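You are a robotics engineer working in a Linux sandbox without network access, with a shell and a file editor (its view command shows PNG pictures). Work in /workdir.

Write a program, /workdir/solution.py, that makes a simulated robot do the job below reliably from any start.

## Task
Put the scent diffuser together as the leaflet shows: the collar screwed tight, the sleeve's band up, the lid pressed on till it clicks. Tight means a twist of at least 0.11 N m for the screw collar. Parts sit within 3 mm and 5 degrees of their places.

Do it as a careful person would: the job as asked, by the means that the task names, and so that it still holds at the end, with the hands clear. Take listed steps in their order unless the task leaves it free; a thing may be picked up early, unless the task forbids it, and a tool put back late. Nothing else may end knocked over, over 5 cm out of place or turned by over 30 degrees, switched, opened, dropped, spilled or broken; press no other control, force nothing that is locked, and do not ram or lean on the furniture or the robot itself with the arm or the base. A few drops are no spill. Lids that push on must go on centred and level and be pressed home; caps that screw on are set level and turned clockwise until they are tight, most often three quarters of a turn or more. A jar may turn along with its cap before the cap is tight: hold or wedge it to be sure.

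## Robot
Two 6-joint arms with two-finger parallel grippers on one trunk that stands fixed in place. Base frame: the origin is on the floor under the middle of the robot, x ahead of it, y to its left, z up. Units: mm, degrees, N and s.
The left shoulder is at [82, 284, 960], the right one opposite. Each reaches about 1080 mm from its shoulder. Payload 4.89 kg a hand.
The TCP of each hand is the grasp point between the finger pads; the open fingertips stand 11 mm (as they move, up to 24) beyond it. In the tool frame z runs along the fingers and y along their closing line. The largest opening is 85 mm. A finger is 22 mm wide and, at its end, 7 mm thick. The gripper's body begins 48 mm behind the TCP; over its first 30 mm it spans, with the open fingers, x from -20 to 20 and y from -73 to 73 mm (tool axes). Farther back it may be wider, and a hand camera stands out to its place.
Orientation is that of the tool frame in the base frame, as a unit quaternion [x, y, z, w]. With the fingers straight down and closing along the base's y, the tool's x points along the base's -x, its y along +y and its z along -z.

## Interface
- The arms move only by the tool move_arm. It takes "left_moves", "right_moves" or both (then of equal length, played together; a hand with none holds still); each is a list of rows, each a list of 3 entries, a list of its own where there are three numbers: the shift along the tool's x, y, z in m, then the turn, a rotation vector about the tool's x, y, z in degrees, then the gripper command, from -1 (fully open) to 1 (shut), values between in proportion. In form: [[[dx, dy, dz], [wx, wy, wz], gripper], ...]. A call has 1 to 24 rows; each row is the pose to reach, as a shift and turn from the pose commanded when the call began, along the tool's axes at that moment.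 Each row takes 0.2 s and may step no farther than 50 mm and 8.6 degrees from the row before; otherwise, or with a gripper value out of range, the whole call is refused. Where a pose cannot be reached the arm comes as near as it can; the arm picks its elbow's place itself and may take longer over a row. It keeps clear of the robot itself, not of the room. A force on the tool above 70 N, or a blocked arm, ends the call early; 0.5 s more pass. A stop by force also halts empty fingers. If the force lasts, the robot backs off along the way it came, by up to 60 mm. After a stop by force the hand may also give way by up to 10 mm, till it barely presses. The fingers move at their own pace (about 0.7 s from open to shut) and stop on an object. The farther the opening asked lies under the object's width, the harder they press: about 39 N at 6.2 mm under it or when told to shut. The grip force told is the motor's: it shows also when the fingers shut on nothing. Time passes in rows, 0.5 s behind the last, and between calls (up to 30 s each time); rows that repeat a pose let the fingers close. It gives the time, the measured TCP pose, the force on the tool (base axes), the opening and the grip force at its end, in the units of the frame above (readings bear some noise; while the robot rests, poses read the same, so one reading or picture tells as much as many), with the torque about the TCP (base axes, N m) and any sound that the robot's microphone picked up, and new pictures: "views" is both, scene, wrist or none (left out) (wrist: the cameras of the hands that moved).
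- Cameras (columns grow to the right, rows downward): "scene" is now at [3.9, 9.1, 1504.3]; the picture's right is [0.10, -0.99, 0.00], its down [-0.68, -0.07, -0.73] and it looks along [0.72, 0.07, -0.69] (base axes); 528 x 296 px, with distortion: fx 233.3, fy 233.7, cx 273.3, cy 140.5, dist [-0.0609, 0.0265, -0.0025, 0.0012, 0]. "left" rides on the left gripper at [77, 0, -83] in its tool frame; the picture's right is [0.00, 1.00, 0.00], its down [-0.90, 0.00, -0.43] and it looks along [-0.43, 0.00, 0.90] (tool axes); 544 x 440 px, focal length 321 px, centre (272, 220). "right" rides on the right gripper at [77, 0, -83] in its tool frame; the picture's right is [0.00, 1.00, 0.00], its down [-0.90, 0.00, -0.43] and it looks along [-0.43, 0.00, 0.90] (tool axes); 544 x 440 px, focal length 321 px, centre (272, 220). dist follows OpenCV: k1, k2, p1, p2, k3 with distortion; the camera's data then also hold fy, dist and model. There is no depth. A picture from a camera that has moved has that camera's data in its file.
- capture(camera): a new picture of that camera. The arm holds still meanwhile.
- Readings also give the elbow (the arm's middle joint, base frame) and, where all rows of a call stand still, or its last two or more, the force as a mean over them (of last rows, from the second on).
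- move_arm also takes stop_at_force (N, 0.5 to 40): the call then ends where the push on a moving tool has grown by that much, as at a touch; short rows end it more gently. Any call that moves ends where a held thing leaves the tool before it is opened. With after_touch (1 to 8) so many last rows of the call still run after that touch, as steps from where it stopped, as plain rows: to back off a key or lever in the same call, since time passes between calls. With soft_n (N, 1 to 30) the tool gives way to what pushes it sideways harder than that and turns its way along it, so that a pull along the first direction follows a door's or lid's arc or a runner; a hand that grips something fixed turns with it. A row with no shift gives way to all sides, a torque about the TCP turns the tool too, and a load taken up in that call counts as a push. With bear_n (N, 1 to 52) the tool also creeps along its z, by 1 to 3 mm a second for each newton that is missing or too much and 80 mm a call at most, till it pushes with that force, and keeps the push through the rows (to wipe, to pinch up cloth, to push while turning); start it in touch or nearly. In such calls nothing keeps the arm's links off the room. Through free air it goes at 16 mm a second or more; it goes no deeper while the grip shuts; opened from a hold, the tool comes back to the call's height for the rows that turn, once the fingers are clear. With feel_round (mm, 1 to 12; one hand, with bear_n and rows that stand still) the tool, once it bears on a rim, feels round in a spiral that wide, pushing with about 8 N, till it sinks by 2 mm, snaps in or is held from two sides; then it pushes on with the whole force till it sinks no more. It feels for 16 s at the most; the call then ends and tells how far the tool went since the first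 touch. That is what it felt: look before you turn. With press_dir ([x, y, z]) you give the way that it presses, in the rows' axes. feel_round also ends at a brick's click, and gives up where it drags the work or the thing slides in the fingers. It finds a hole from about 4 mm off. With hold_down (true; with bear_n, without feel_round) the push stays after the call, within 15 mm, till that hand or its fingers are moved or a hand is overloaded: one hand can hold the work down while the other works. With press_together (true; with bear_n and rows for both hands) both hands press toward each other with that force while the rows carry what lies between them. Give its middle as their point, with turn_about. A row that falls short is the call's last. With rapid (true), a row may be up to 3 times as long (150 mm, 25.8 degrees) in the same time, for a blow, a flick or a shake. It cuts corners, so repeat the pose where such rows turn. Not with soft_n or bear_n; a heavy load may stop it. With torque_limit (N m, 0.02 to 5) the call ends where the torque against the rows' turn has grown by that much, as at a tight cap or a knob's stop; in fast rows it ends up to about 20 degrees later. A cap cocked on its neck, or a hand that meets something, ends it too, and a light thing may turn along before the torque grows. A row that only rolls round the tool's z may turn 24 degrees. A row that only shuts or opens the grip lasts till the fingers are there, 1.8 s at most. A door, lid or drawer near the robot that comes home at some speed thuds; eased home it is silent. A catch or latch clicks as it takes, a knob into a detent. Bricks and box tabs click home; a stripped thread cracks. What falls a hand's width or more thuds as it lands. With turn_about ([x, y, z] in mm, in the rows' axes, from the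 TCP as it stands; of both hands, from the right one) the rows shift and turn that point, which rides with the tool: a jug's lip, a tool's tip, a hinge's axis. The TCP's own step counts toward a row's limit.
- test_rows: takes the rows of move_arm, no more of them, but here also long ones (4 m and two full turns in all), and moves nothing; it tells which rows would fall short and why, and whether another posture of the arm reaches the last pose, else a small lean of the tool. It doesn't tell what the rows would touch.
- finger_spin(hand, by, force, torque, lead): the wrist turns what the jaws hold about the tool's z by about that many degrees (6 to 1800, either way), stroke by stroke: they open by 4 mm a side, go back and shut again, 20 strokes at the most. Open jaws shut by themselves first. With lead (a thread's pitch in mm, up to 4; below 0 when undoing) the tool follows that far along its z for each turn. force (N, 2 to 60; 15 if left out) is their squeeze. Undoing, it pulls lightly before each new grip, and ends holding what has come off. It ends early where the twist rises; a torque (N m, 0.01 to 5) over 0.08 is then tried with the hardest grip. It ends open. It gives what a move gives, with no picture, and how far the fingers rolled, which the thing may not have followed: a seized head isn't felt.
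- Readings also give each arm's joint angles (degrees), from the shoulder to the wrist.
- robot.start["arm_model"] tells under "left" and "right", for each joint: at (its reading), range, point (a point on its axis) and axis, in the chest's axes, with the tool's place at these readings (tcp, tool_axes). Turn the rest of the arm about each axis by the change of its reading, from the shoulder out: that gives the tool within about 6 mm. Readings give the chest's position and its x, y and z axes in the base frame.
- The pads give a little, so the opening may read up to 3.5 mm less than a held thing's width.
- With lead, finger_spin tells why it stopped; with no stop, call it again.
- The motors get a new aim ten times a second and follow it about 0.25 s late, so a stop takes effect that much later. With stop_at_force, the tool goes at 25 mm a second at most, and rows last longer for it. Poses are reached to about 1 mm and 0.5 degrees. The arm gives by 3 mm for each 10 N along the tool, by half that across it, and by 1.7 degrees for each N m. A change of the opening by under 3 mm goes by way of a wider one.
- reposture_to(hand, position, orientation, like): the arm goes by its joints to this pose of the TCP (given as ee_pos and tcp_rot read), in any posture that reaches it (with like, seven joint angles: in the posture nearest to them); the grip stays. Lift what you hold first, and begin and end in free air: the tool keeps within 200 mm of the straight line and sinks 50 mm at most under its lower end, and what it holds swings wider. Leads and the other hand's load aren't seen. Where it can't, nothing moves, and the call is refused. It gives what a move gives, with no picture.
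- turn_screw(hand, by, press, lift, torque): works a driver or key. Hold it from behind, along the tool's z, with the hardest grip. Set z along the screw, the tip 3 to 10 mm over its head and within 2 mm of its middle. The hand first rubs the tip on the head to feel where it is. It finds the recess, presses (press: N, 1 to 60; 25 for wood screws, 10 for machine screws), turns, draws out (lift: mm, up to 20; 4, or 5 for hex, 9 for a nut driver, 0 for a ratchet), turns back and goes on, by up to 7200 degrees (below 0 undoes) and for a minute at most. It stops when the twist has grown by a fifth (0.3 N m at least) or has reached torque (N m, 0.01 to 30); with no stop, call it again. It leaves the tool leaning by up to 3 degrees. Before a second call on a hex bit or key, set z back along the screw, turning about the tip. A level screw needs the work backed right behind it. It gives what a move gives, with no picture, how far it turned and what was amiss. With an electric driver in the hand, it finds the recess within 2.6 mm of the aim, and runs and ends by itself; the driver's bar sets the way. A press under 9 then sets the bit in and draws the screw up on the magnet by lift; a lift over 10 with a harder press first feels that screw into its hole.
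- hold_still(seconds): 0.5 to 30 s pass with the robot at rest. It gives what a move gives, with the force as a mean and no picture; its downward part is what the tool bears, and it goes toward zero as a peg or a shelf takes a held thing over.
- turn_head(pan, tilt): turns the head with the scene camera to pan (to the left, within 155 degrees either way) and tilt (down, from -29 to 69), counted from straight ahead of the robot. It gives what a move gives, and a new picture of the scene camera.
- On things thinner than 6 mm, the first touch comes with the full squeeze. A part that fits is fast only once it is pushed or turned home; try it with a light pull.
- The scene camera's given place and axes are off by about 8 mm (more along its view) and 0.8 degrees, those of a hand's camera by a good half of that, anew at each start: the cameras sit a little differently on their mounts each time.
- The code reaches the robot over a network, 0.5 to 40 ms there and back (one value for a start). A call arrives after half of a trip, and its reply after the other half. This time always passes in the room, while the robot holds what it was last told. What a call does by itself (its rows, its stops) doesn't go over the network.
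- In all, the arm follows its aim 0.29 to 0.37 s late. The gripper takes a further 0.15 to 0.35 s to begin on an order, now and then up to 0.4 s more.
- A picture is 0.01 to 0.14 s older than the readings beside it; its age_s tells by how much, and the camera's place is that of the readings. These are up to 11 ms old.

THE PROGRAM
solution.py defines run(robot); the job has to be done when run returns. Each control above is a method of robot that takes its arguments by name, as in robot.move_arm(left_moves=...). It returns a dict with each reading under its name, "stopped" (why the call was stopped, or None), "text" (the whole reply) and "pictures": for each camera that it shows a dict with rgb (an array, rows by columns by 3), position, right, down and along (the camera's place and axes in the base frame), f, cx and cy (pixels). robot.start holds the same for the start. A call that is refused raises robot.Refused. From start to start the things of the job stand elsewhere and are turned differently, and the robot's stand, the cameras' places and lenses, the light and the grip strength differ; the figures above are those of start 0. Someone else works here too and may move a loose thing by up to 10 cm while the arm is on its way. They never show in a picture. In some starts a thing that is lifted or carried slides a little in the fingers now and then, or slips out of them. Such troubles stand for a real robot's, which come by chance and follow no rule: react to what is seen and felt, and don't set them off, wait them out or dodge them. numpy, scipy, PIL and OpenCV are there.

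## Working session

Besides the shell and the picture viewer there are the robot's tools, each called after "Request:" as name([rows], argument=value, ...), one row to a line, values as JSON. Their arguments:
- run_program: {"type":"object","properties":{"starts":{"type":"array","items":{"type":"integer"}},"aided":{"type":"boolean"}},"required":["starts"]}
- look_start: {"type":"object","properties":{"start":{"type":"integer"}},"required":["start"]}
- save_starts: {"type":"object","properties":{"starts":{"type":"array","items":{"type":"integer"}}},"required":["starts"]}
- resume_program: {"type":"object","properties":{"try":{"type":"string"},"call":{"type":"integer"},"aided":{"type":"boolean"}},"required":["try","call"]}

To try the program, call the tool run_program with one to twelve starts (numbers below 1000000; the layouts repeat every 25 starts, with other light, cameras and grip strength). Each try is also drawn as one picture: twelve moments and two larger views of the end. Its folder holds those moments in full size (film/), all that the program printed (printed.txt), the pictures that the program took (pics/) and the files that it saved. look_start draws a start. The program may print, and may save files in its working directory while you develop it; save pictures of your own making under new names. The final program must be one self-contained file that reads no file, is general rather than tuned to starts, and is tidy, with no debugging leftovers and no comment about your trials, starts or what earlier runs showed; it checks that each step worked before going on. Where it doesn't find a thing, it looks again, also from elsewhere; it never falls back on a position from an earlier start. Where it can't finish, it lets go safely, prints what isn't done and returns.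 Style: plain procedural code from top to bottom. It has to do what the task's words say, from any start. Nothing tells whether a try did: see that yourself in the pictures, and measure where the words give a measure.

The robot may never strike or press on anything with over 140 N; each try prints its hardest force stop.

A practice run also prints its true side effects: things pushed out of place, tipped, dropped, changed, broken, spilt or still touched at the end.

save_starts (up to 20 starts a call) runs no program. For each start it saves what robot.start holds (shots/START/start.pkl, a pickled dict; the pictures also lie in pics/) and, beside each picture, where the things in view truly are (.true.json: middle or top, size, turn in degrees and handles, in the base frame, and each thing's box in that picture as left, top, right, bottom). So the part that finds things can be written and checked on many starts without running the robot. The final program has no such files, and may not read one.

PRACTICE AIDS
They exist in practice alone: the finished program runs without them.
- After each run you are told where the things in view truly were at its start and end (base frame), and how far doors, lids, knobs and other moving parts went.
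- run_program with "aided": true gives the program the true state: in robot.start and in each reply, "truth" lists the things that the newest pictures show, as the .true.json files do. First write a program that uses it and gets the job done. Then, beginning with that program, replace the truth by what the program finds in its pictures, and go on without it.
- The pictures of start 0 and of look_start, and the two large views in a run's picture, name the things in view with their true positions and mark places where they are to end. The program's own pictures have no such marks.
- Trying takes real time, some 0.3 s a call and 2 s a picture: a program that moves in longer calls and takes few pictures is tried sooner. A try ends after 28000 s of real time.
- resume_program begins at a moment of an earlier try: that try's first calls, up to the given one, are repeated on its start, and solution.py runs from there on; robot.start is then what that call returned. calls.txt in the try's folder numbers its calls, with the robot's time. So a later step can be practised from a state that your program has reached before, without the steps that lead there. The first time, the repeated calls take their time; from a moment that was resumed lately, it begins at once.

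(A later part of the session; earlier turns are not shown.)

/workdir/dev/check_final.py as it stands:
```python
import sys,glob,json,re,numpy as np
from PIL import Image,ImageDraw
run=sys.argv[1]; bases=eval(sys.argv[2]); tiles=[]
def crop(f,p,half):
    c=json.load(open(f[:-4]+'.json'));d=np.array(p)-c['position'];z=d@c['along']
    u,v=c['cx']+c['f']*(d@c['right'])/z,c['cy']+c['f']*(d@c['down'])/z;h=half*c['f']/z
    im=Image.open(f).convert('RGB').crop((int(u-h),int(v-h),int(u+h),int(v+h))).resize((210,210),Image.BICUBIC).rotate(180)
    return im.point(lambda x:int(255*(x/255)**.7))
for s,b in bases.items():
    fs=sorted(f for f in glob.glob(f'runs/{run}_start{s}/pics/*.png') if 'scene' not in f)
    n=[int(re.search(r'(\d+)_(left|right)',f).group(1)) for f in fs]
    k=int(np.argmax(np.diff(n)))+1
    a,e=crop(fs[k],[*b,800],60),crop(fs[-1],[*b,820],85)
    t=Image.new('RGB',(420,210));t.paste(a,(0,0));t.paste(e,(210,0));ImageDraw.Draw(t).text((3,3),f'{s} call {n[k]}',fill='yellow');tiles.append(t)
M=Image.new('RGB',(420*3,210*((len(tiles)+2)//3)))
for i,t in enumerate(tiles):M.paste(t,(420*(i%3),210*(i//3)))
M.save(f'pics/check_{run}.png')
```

Request:
run_program(starts=[224,325,327,329,331,333,335,337,339,341,343,345], aided=false)

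```text
start 224: the program ran to its end; ended at 597 s after 271 calls; force stops 0; side effects: none; picture: runs/043_start224/film.png
truly, at the start (base frame, mm): diffuser base middle [689.0, -100.0, 759.0], turned -20.0 degrees; square flask middle [681.0, 109.0, 773.0], turned -1.0 degrees; mist nozzle middle [915.0, -101.0, 782.0], turned 148.0 degrees; diffuser sleeve middle [755.0, 74.0, 787.0], turned 40.0 degrees; screw collar middle [792.0, -147.0, 747.0], turned -115.0 degrees; diffuser lid middle [590.0, 19.0, 754.0], turned 76.0 degrees; face cloth middle [549.0, -495.0, 853.0], its own corners [[551.0, -316.0, 853.0], [376.0, -485.0, 854.0], [545.0, -664.0, 853.0], [720.0, -495.0, 854.0]], 100% lying open
truly, at the end (base frame, mm): diffuser base middle [689.0, -100.0, 759.0], turned -20.0 degrees; square flask middle [689.0, -100.0, 783.0], turned -21.0 degrees; diffuser sleeve middle [689.0, -99.0, 817.0], turned 31.0 degrees; screw collar middle [689.0, -100.0, 814.0], turned -116.0 degrees; diffuser lid middle [689.0, -99.0, 873.0], turned -17.0 degrees; face cloth middle [549.0, -495.0, 853.0], its own corners [[551.0, -316.0, 853.0], [376.0, -485.0, 854.0], [545.0, -664.0, 853.0], [720.0, -495.0, 854.0]], 100% lying open; small spray bottle middle [733.0, -634.0, 962.0], turned -135.0 degrees
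The diffuser is put together.

start 325: the program ran to its end; ended at 651 s after 328 calls; force stops 0; side effects: none; picture: runs/043_start325/film.png
truly, at the start (base frame, mm): diffuser base middle [885.0, 2.0, 759.0], turned 48.0 degrees; square flask middle [773.0, 101.0, 773.0], turned 160.0 degrees; mist nozzle middle [896.0, 148.0, 782.0], turned 163.0 degrees; diffuser sleeve middle [826.0, -103.0, 787.0], turned -132.0 degrees; screw collar middle [770.0, 181.0, 747.0], turned 95.0 degrees; diffuser lid middle [710.0, -5.0, 754.0], turned -131.0 degrees; face cloth middle [655.0, -389.0, 853.0], its own corners [[657.0, -210.0, 853.0], [482.0, -379.0, 854.0], [651.0, -557.0, 853.0], [826.0, -389.0, 854.0]], 100% lying open
truly, at the end (base frame, mm): diffuser base middle [884.0, 2.0, 759.0], turned 48.0 degrees; diffuser sleeve middle [884.0, 3.0, 817.0], turned -129.0 degrees; diffuser lid middle [884.0, 3.0, 873.0], turned -73.0 degrees; face cloth middle [655.0, -389.0, 853.0], its own corners [[657.0, -210.0, 853.0], [482.0, -379.0, 854.0], [651.0, -557.0, 853.0], [826.0, -389.0, 854.0]], 100% lying open; small spray bottle trigger middle [860.0, -506.0, 1030.0], turned to -0.0 degrees (shut 0.0, open 20.0)
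truly, parts that move: small spray bottle trigger turns from 0 (shut) to 20 (open) degrees: -0 at the start, -0 to -0 on the way, -0 at the end
Setback: the fingers did not close on the lid as they should
The diffuser is put together.

start 327: the program ran to its end; ended at 553 s after 248 calls; force stops 0; side effects: none; picture: runs/043_start327/film.png
truly, at the start (base frame, mm): diffuser base middle [784.0, -31.0, 759.0], turned -48.0 degrees; square flask middle [692.0, -83.0, 773.0], turned 138.0 degrees; mist nozzle middle [930.0, -39.0, 782.0], turned 113.0 degrees; diffuser sleeve middle [805.0, -156.0, 787.0], turned 44.0 degrees; screw collar middle [617.0, 30.0, 747.0], turned 49.0 degrees; diffuser lid middle [686.0, 68.0, 754.0], turned -57.0 degrees; face cloth middle [619.0, -424.0, 853.0], its own corners [[622.0, -246.0, 853.0], [447.0, -414.0, 854.0], [616.0, -593.0, 853.0], [790.0, -424.0, 854.0]], 100% lying open; small spray bottle trigger middle [825.0, -541.0, 1030.0], turned to -0.0 degrees (shut 0.0, open 20.0); small spray bottle middle [803.0, -563.0, 962.0], turned -135.0 degrees; drying block middle [930.0, -39.0, 765.0], turned -157.0 degrees; leaflet middle [1046.0, -183.0, 873.0], turned -135.0 degrees; folded teal t-shirt middle [974.0, 231.0, 771.0], turned -134.0 degrees; folded teal t-shirt middle [975.0, 234.0, 750.0], turned -136.0 degrees
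truly, at the end (base frame, mm): diffuser base middle [784.0, -31.0, 759.0], turned -49.0 degrees; square flask middle [784.0, -31.0, 783.0], turned 131.0 degrees; diffuser sleeve middle [784.0, -31.0, 817.0], turned 56.0 degrees; screw collar middle [784.0, -31.0, 814.0], turned 22.0 degrees; diffuser lid middle [784.0, -31.0, 873.0], turned -72.0 degrees; face cloth middle [619.0, -424.0, 853.0], its own corners [[622.0, -246.0, 853.0], [447.0, -414.0, 854.0], [616.0, -593.0, 853.0], [790.0, -424.0, 854.0]], 100% lying open; small spray bottle trigger middle [825.0, -541.0, 1030.0], turned to -0.0 degrees (shut 0.0, open 20.0); small spray bottle middle [803.0, -563.0, 962.0], turned -135.0 degrees
truly, parts that move: small spray bottle trigger turns from 0 (shut) to 20 (open) degrees: -0 at the start, -0 to -0 on the way, -0 at the end
The diffuser is put together.

start 329: the program ran to its end; ended at 643 s after 312 calls; force stops 0; side effects: none; picture: runs/043_start329/film.png
truly, at the start (base frame, mm): diffuser base middle [737.0, -72.0, 759.0], turned -81.0 degrees; square flask middle [712.0, 66.0, 773.0], turned 110.0 degrees; mist nozzle middle [974.0, 64.0, 782.0], turned -153.0 degrees; diffuser sleeve middle [865.0, -71.0, 787.0], turned -173.0 degrees; screw collar middle [788.0, 74.0, 747.0], turned -130.0 degrees; diffuser lid middle [864.0, 83.0, 754.0], turned -158.0 degrees; folded teal t-shirt middle [776.0, 252.0, 771.0], turned -89.0 degrees; folded teal t-shirt middle [774.0, 255.0, 750.0], turned -91.0 degrees; face cloth middle [988.0, -462.0, 853.0], its own corners [[863.0, -335.0, 853.0], [859.0, -577.0, 854.0], [1104.0, -584.0, 853.0], [1109.0, -342.0, 854.0]], 100% lying open
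truly, at the end (base frame, mm): diffuser base middle [737.0, -72.0, 759.0], turned -81.0 degrees; diffuser sleeve middle [737.0, -72.0, 817.0], turned -165.0 degrees; diffuser lid middle [737.0, -72.0, 873.0], turned -169.0 degrees
Setback: the lid is no longer between the fingers
The diffuser is put together.

start 331: the program ran to its end; ended at 572 s after 264 calls; force stops 0; side effects: none; picture: runs/043_start331/film.png
truly, at the start (base frame, mm): diffuser base middle [858.0, 110.0, 759.0], turned 20.0 degrees; square flask middle [728.0, 186.0, 773.0], turned -85.0 degrees; mist nozzle middle [975.0, 29.0, 782.0], turned 169.0 degrees; diffuser sleeve middle [877.0, -72.0, 787.0], turned -149.0 degrees; screw collar middle [738.0, -57.0, 747.0], turned 51.0 degrees; diffuser lid middle [660.0, 49.0, 754.0], turned -63.0 degrees; face cloth middle [655.0, -389.0, 853.0], its own corners [[657.0, -210.0, 853.0], [482.0, -379.0, 854.0], [651.0, -557.0, 853.0], [826.0, -389.0, 854.0]], 100% lying open; folded teal t-shirt middle [1010.0, 266.0, 771.0], turned -134.0 degrees; folded teal t-shirt middle [1011.0, 269.0, 750.0], turned -136.0 degrees
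truly, at the end (base frame, mm): diffuser base middle [858.0, 110.0, 759.0], turned 20.0 degrees; diffuser sleeve middle [858.0, 111.0, 817.0], turned -144.0 degrees; diffuser lid middle [858.0, 111.0, 873.0], turned 18.0 degrees; face cloth middle [655.0, -389.0, 853.0], its own corners [[657.0, -210.0, 853.0], [482.0, -379.0, 854.0], [651.0, -557.0, 853.0], [826.0, -389.0, 854.0]], 100% lying open; small spray bottle trigger middle [860.0, -506.0, 1030.0], turned to -0.0 degrees (shut 0.0, open 20.0)
truly, parts that move: small spray bottle trigger turns from 0 (shut) to 20 (open) degrees: -0 at the start, -0 to -0 on the way, -0 at the end
The diffuser is put together.

start 333: the program ran to its end; ended at 587 s after 284 calls; force stops 0; side effects: none; picture: runs/043_start333/film.png
truly, at the start (base frame, mm): diffuser base middle [713.0, -109.0, 759.0], turned 60.0 degrees; square flask middle [826.0, 72.0, 773.0], turned 5.0 degrees; mist nozzle middle [922.0, -36.0, 782.0], turned 171.0 degrees; diffuser sleeve middle [785.0, -212.0, 787.0], turned -93.0 degrees; screw collar middle [569.0, -32.0, 747.0], turned 107.0 degrees; diffuser lid middle [614.0, 32.0, 754.0], turned 47.0 degrees; face cloth middle [584.0, -459.0, 853.0], its own corners [[586.0, -281.0, 853.0], [411.0, -450.0, 854.0], [580.0, -628.0, 853.0], [755.0, -460.0, 854.0]], 100% lying open; small spray bottle trigger middle [790.0, -577.0, 1030.0], turned to -0.0 degrees (shut 0.0, open 20.0); small spray bottle middle [768.0, -598.0, 962.0], turned -135.0 degrees
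truly, at the end (base frame, mm): diffuser base middle [713.0, -109.0, 759.0], turned 60.0 degrees; square flask middle [712.0, -109.0, 783.0], turned -29.0 degrees; diffuser sleeve middle [712.0, -108.0, 817.0], turned -77.0 degrees; screw collar middle [712.0, -109.0, 814.0], turned 83.0 degrees; diffuser lid middle [712.0, -108.0, 873.0], turned -46.0 degrees; face cloth middle [584.0, -459.0, 853.0], its own corners [[586.0, -281.0, 853.0], [411.0, -450.0, 854.0], [580.0, -628.0, 853.0], [755.0, -460.0, 854.0]], 100% lying open; small spray bottle trigger middle [790.0, -577.0, 1030.0], turned to -0.0 degrees (shut 0.0, open 20.0); small spray bottle middle [768.0, -598.0, 962.0], turned -135.0 degrees
truly, parts that move: small spray bottle trigger turns from 0 (shut) to 20 (open) degrees: -0 at the start, -0 to -0 on the way, -0 at the end
The diffuser is put together.

start 335: the program ran to its end; ended at 557 s after 238 calls; force stops 0; side effects: none; picture: runs/043_start335/film.png
truly, at the start (base frame, mm): diffuser base middle [772.0, -124.0, 759.0], turned -134.0 degrees; square flask middle [564.0, -76.0, 773.0], turned 80.0 degrees; mist nozzle middle [817.0, 1.0, 782.0], turned 138.0 degrees; diffuser sleeve middle [662.0, -167.0, 787.0], turned -64.0 degrees; screw collar middle [706.0, 66.0, 747.0], turned 66.0 degrees; diffuser lid middle [701.0, -37.0, 754.0], turned 141.0 degrees; face cloth middle [584.0, -530.0, 853.0], its own corners [[586.0, -352.0, 853.0], [411.0, -520.0, 854.0], [580.0, -699.0, 853.0], [755.0, -530.0, 854.0]], 100% lying open; drying block middle [817.0, 1.0, 765.0], turned -132.0 degrees
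truly, at the end (base frame, mm): diffuser base middle [772.0, -123.0, 759.0], turned -134.0 degrees; square flask middle [773.0, -123.0, 783.0], turned 47.0 degrees; diffuser sleeve middle [773.0, -123.0, 817.0], turned -67.0 degrees; screw collar middle [773.0, -123.0, 814.0], turned -47.0 degrees; diffuser lid middle [773.0, -123.0, 873.0], turned 161.0 degrees; face cloth middle [584.0, -530.0, 853.0], its own corners [[586.0, -352.0, 853.0], [411.0, -520.0, 854.0], [580.0, -699.0, 853.0], [755.0, -530.0, 854.0]], 100% lying open
The diffuser is put together.

start 337: the program ran to its end; ended at 542 s after 252 calls; force stops 0; side effects: none; picture: runs/043_start337/film.png
truly, at the start (base frame, mm): diffuser base middle [765.0, -97.0, 759.0], turned -132.0 degrees; square flask middle [651.0, -36.0, 773.0], turned -76.0 degrees; mist nozzle middle [860.0, -17.0, 782.0], turned 129.0 degrees; diffuser sleeve middle [867.0, -186.0, 787.0], turned -29.0 degrees; screw collar middle [593.0, -121.0, 747.0], turned 70.0 degrees; diffuser lid middle [534.0, -33.0, 754.0], turned -81.0 degrees; small spray bottle trigger middle [754.0, -612.0, 1030.0], turned to -0.0 degrees (shut 0.0, open 20.0); face cloth middle [549.0, -495.0, 853.0], its own corners [[551.0, -316.0, 853.0], [376.0, -485.0, 854.0], [545.0, -664.0, 853.0], [720.0, -495.0, 854.0]], 100% lying open; small spray bottle middle [733.0, -634.0, 962.0], turned -135.0 degrees; folded teal t-shirt middle [904.0, 160.0, 771.0], turned -134.0 degrees; folded teal t-shirt middle [905.0, 163.0, 750.0], turned -136.0 degrees
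truly, at the end (base frame, mm): diffuser base middle [765.0, -97.0, 759.0], turned -132.0 degrees; square flask middle [765.0, -97.0, 783.0], turned -43.0 degrees; mist nozzle middle [765.0, -97.0, 808.0], turned 116.0 degrees; diffuser sleeve middle [765.0, -97.0, 817.0], turned 6.0 degrees; screw collar middle [765.0, -97.0, 814.0], turned 136.0 degrees; diffuser lid middle [765.0, -97.0, 873.0], turned -50.0 degrees; face cloth middle [549.0, -495.0, 853.0], its own corners [[551.0, -316.0, 853.0], [376.0, -485.0, 854.0], [545.0, -664.0, 853.0], [720.0, -495.0, 854.0]], 100% lying open; small spray bottle middle [733.0, -634.0, 962.0], turned -135.0 degrees
truly, parts that move: small spray bottle trigger turns from 0 (shut) to 20 (open) degrees: -0 at the start, -0 to -0 on the way, -0 at the end
The diffuser is put together.

start 339: the program ran to its end; ended at 547 s after 259 calls; force stops 0; side effects: none; picture: runs/043_start339/film.png
truly, at the start (base frame, mm): diffuser base middle [839.0, -50.0, 759.0], turned -85.0 degrees; square flask middle [746.0, 39.0, 773.0], turned 166.0 degrees; mist nozzle middle [853.0, 64.0, 782.0], turned -177.0 degrees; diffuser sleeve middle [954.0, -77.0, 787.0], turned -111.0 degrees; screw collar middle [661.0, 26.0, 747.0], turned 10.0 degrees; diffuser lid middle [667.0, -164.0, 754.0], turned -127.0 degrees; folded teal t-shirt middle [776.0, 252.0, 771.0], turned -89.0 degrees; folded teal t-shirt middle [774.0, 255.0, 750.0], turned -91.0 degrees; face cloth middle [988.0, -462.0, 853.0], its own corners [[863.0, -335.0, 853.0], [859.0, -577.0, 854.0], [1104.0, -584.0, 853.0], [1109.0, -342.0, 854.0]], 100% lying open; drying block middle [853.0, 64.0, 765.0], turned -87.0 degrees
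truly, at the end (base frame, mm): diffuser base middle [839.0, -50.0, 759.0], turned -84.0 degrees; square flask middle [839.0, -51.0, 783.0], turned -176.0 degrees; mist nozzle middle [839.0, -50.0, 808.0], turned 171.0 degrees; diffuser sleeve middle [838.0, -50.0, 817.0], turned -103.0 degrees; screw collar middle [839.0, -51.0, 814.0], turned -13.0 degrees; diffuser lid middle [838.0, -50.0, 873.0], turned -92.0 degrees
The diffuser is put together.

start 341: the program ran to its end; ended at 661 s after 297 calls; force stops 0; side effects: none; picture: runs/043_start341/film.png
truly, at the start (base frame, mm): diffuser base middle [814.0, -165.0, 759.0], turned -114.0 degrees; square flask middle [752.0, -66.0, 773.0], turned -48.0 degrees; diffuser sleeve middle [657.0, -177.0, 787.0], turned -54.0 degrees; screw collar middle [568.0, -87.0, 747.0], turned -149.0 degrees; diffuser lid middle [654.0, 60.0, 754.0], turned 165.0 degrees; small spray bottle trigger middle [754.0, -612.0, 1030.0], turned to -0.0 degrees (shut 0.0, open 20.0); face cloth middle [549.0, -495.0, 853.0], its own corners [[551.0, -316.0, 853.0], [376.0, -485.0, 854.0], [545.0, -664.0, 853.0], [720.0, -495.0, 854.0]], 100% lying open; small spray bottle middle [733.0, -634.0, 962.0], turned -135.0 degrees; leaflet middle [988.0, -245.0, 873.0], turned -135.0 degrees
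truly, at the end (base frame, mm): diffuser base middle [814.0, -165.0, 759.0], turned -114.0 degrees; square flask middle [815.0, -165.0, 783.0], turned -114.0 degrees; mist nozzle middle [814.0, -165.0, 808.0], turned 142.0 degrees; diffuser sleeve middle [814.0, -165.0, 817.0], turned -63.0 degrees; screw collar middle [815.0, -165.0, 814.0], turned -179.0 degrees; diffuser lid middle [814.0, -165.0, 873.0], turned 66.0 degrees; face cloth middle [549.0, -495.0, 853.0], its own corners [[551.0, -316.0, 853.0], [376.0, -485.0, 854.0], [545.0, -664.0, 853.0], [720.0, -495.0, 854.0]], 100% lying open; small spray bottle trigger middle [754.0, -612.0, 1030.0], turned to -0.0 degrees (shut 0.0, open 20.0); small spray bottle middle [733.0, -634.0, 962.0], turned -135.0 degrees
truly, parts that move: small spray bottle trigger turns from 0 (shut) to 20 (open) degrees: -0 at the start, -0 to -0 on the way, -0 at the end
Setback: the sleeve is not where it was
Setback: the lid is no longer between the fingers
The diffuser is put together.

start 343: the program ran to its end; ended at 788 s after 352 calls; force stops 0; side effects: none; picture: runs/043_start343/film.png
truly, at the start (base frame, mm): diffuser base middle [851.0, -1.0, 759.0], turned -119.0 degrees; square flask middle [839.0, 136.0, 773.0], turned -31.0 degrees; diffuser sleeve middle [717.0, -23.0, 787.0], turned -45.0 degrees; screw collar middle [907.0, -152.0, 747.0], turned 1.0 degrees; diffuser lid middle [804.0, 219.0, 754.0], turned 16.0 degrees; face cloth middle [655.0, -389.0, 853.0], its own corners [[657.0, -210.0, 853.0], [482.0, -379.0, 854.0], [651.0, -557.0, 853.0], [826.0, -389.0, 854.0]], 100% lying open; small spray bottle middle [839.0, -528.0, 962.0], turned -135.0 degrees
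truly, at the end (base frame, mm): diffuser base middle [850.0, -1.0, 759.0], turned -119.0 degrees; diffuser sleeve middle [849.0, -1.0, 817.0], turned -47.0 degrees; diffuser lid middle [849.0, -1.0, 873.0], turned -113.0 degrees; face cloth middle [655.0, -389.0, 853.0], its own corners [[657.0, -210.0, 853.0], [482.0, -379.0, 854.0], [651.0, -557.0, 853.0], [826.0, -389.0, 854.0]], 100% lying open; small spray bottle trigger middle [860.0, -506.0, 1030.0], turned to -0.0 degrees (shut 0.0, open 20.0)
truly, parts that move: small spray bottle trigger turns from 0 (shut) to 20 (open) degrees: -0 at the start, -0 to -0 on the way, -0 at the end
Setback: the flask is no longer between the fingers
The diffuser is put together.

start 345: the program ran to its end; ended at 583 s after 265 calls; force stops 0; side effects: none; picture: runs/043_start345/film.png
truly, at the start (base frame, mm): diffuser base middle [911.0, -132.0, 759.0], turned -22.0 degrees; square flask middle [807.0, 46.0, 773.0], turned -103.0 degrees; diffuser sleeve middle [845.0, -249.0, 787.0], turned -13.0 degrees; screw collar middle [880.0, 111.0, 747.0], turned 54.0 degrees; diffuser lid middle [711.0, -41.0, 754.0], turned 81.0 degrees; face cloth middle [690.0, -495.0, 853.0], its own corners [[692.0, -316.0, 853.0], [517.0, -485.0, 854.0], [686.0, -664.0, 853.0], [861.0, -495.0, 854.0]], 100% lying open; small spray bottle middle [874.0, -634.0, 962.0], turned -135.0 degrees
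truly, at the end (base frame, mm): diffuser base middle [912.0, -132.0, 759.0], turned -22.0 degrees; mist nozzle middle [911.0, -132.0, 808.0], turned 93.0 degrees; diffuser sleeve middle [911.0, -132.0, 817.0], turned 115.0 degrees; diffuser lid middle [911.0, -132.0, 873.0], turned -2.0 degrees; face cloth middle [690.0, -495.0, 853.0], its own corners [[692.0, -316.0, 853.0], [517.0, -485.0, 854.0], [686.0, -664.0, 853.0], [861.0, -495.0, 854.0]], 100% lying open
The diffuser is put together.
```

```bash
cd /workdir && cmp solution.py runs/043_start345/solution.py && cmp solution.py dev/final_v9.py && echo "same file" && grep -n -i -E 'harness|truth|pickle|open\(|start [0-9]|trial' solution.py; python3 dev/check_final.py 043 "{224:(689,-100),325:(884,2),327:(784,-31),329:(737,-72),331:(858,110),333:(713,-109),335:(772,-123),337:(765,-97),339:(839,-50),341:(814,-165),343:(850,-1),345:(912,-132)}" && python3 dev/check_final.py 040 "{212:(765,-97),213:(678,-46),215:(732,-49),216:(814,-165),217:(755,-64),218:(851,-1),219:(720,-58),220:(912,-132),221:(804,-32),222:(783,-54),223:(633,-218)}" && python3 dev/check_final.py 041 "{214:(839,-50)}" && python3 - <<'E'
from PIL import Image
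a=Image.open('/workdir/pics/check_040.png');a.paste(Image.open('/workdir/pics/check_041.png').crop((0,0,420,210)),(840,630));a.save('/workdir/pics/check_040_041.png')
E
grep -c . runs/043_start*/printed.txt; grep -h Setback runs/04[13]_start*/printed.txt | sort | uniq -c
```

```text
same file
runs/043_start224/printed.txt:1
runs/043_start325/printed.txt:2
runs/043_start327/printed.txt:1
runs/043_start329/printed.txt:2
runs/043_start331/printed.txt:1
runs/043_start333/printed.txt:1
runs/043_start335/printed.txt:1
runs/043_start337/printed.txt:1
runs/043_start339/printed.txt:1
runs/043_start341/printed.txt:3
runs/043_start343/printed.txt:2
runs/043_start345/printed.txt:1
      1 Setback: the fingers did not close on the collar as they should
      1 Setback: the fingers did not close on the lid as they should
      1 Setback: the flask is no longer between the fingers
      2 Setback: the lid is no longer between the fingers
      1 Setback: the sleeve is not where it was
```

View /workdir/pics/check_043.png

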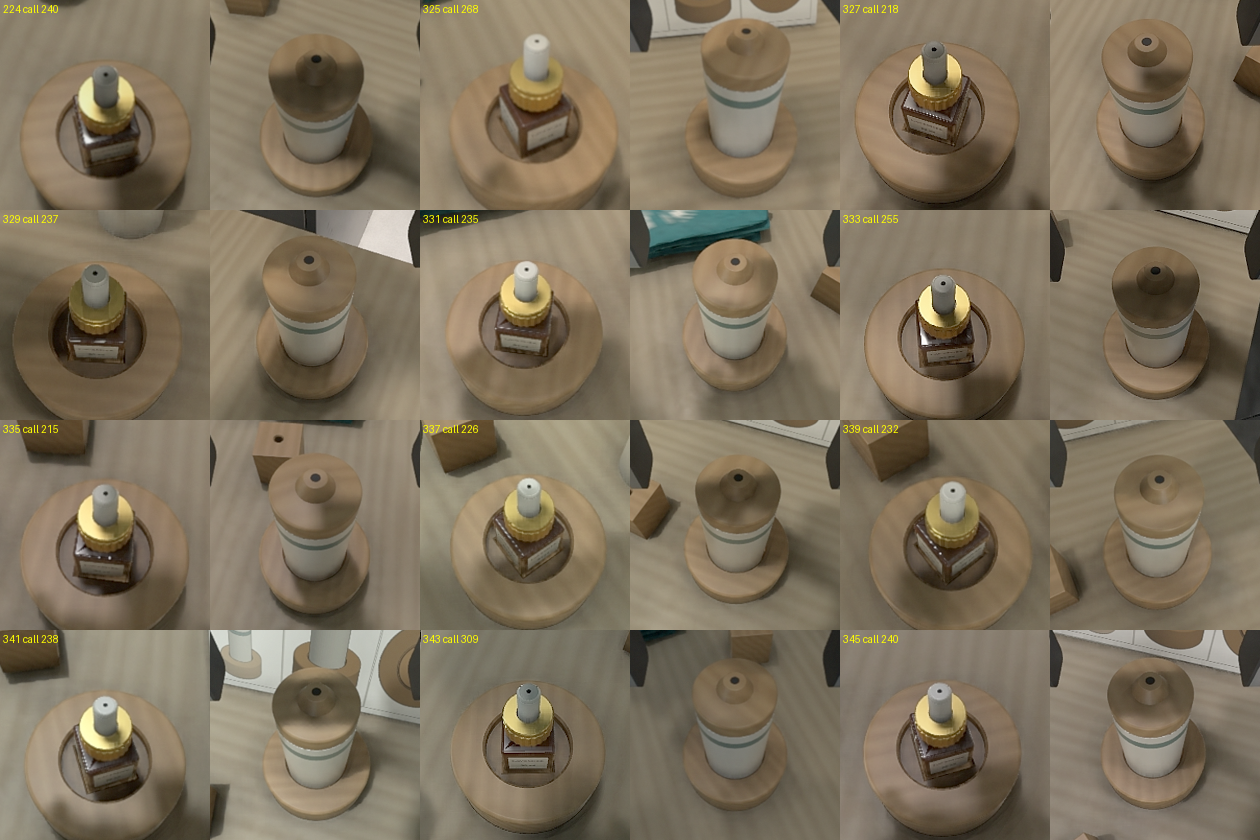

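View /workdir/pics/check_040_041.png

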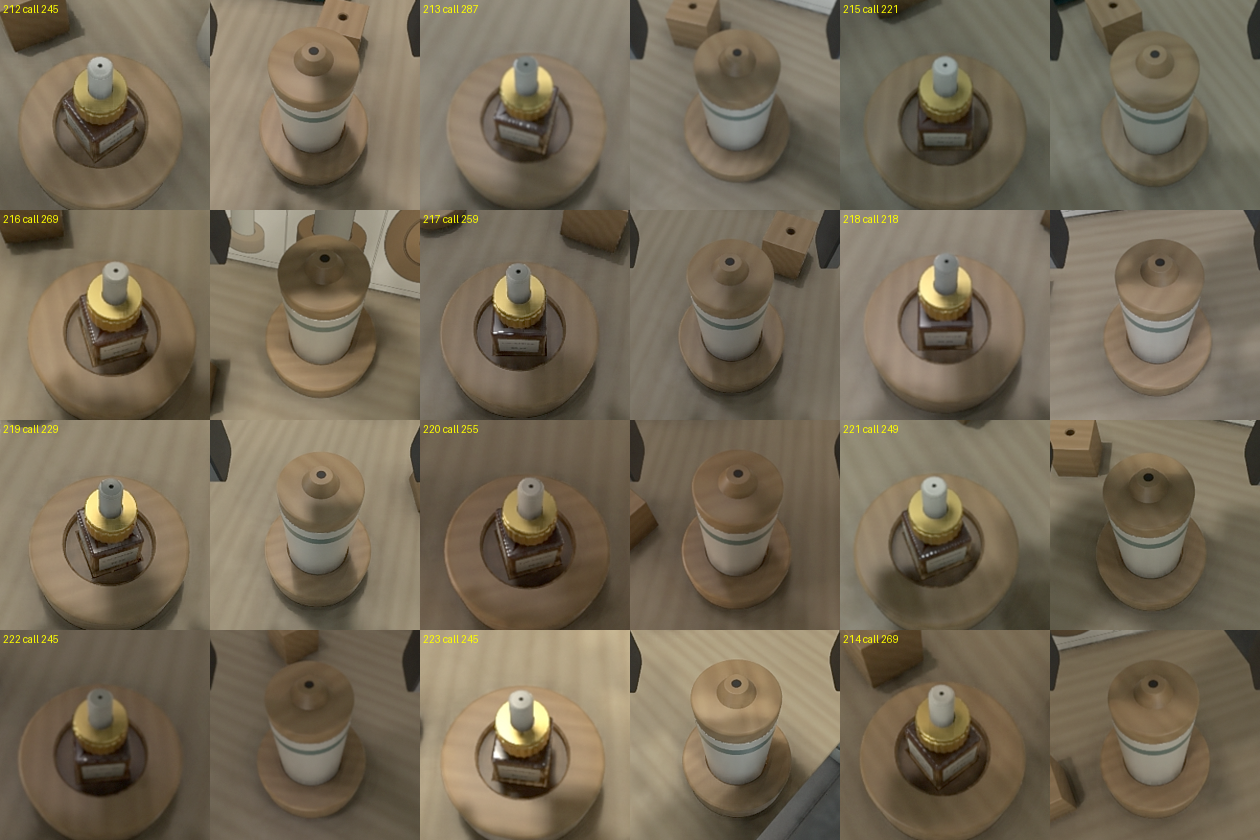

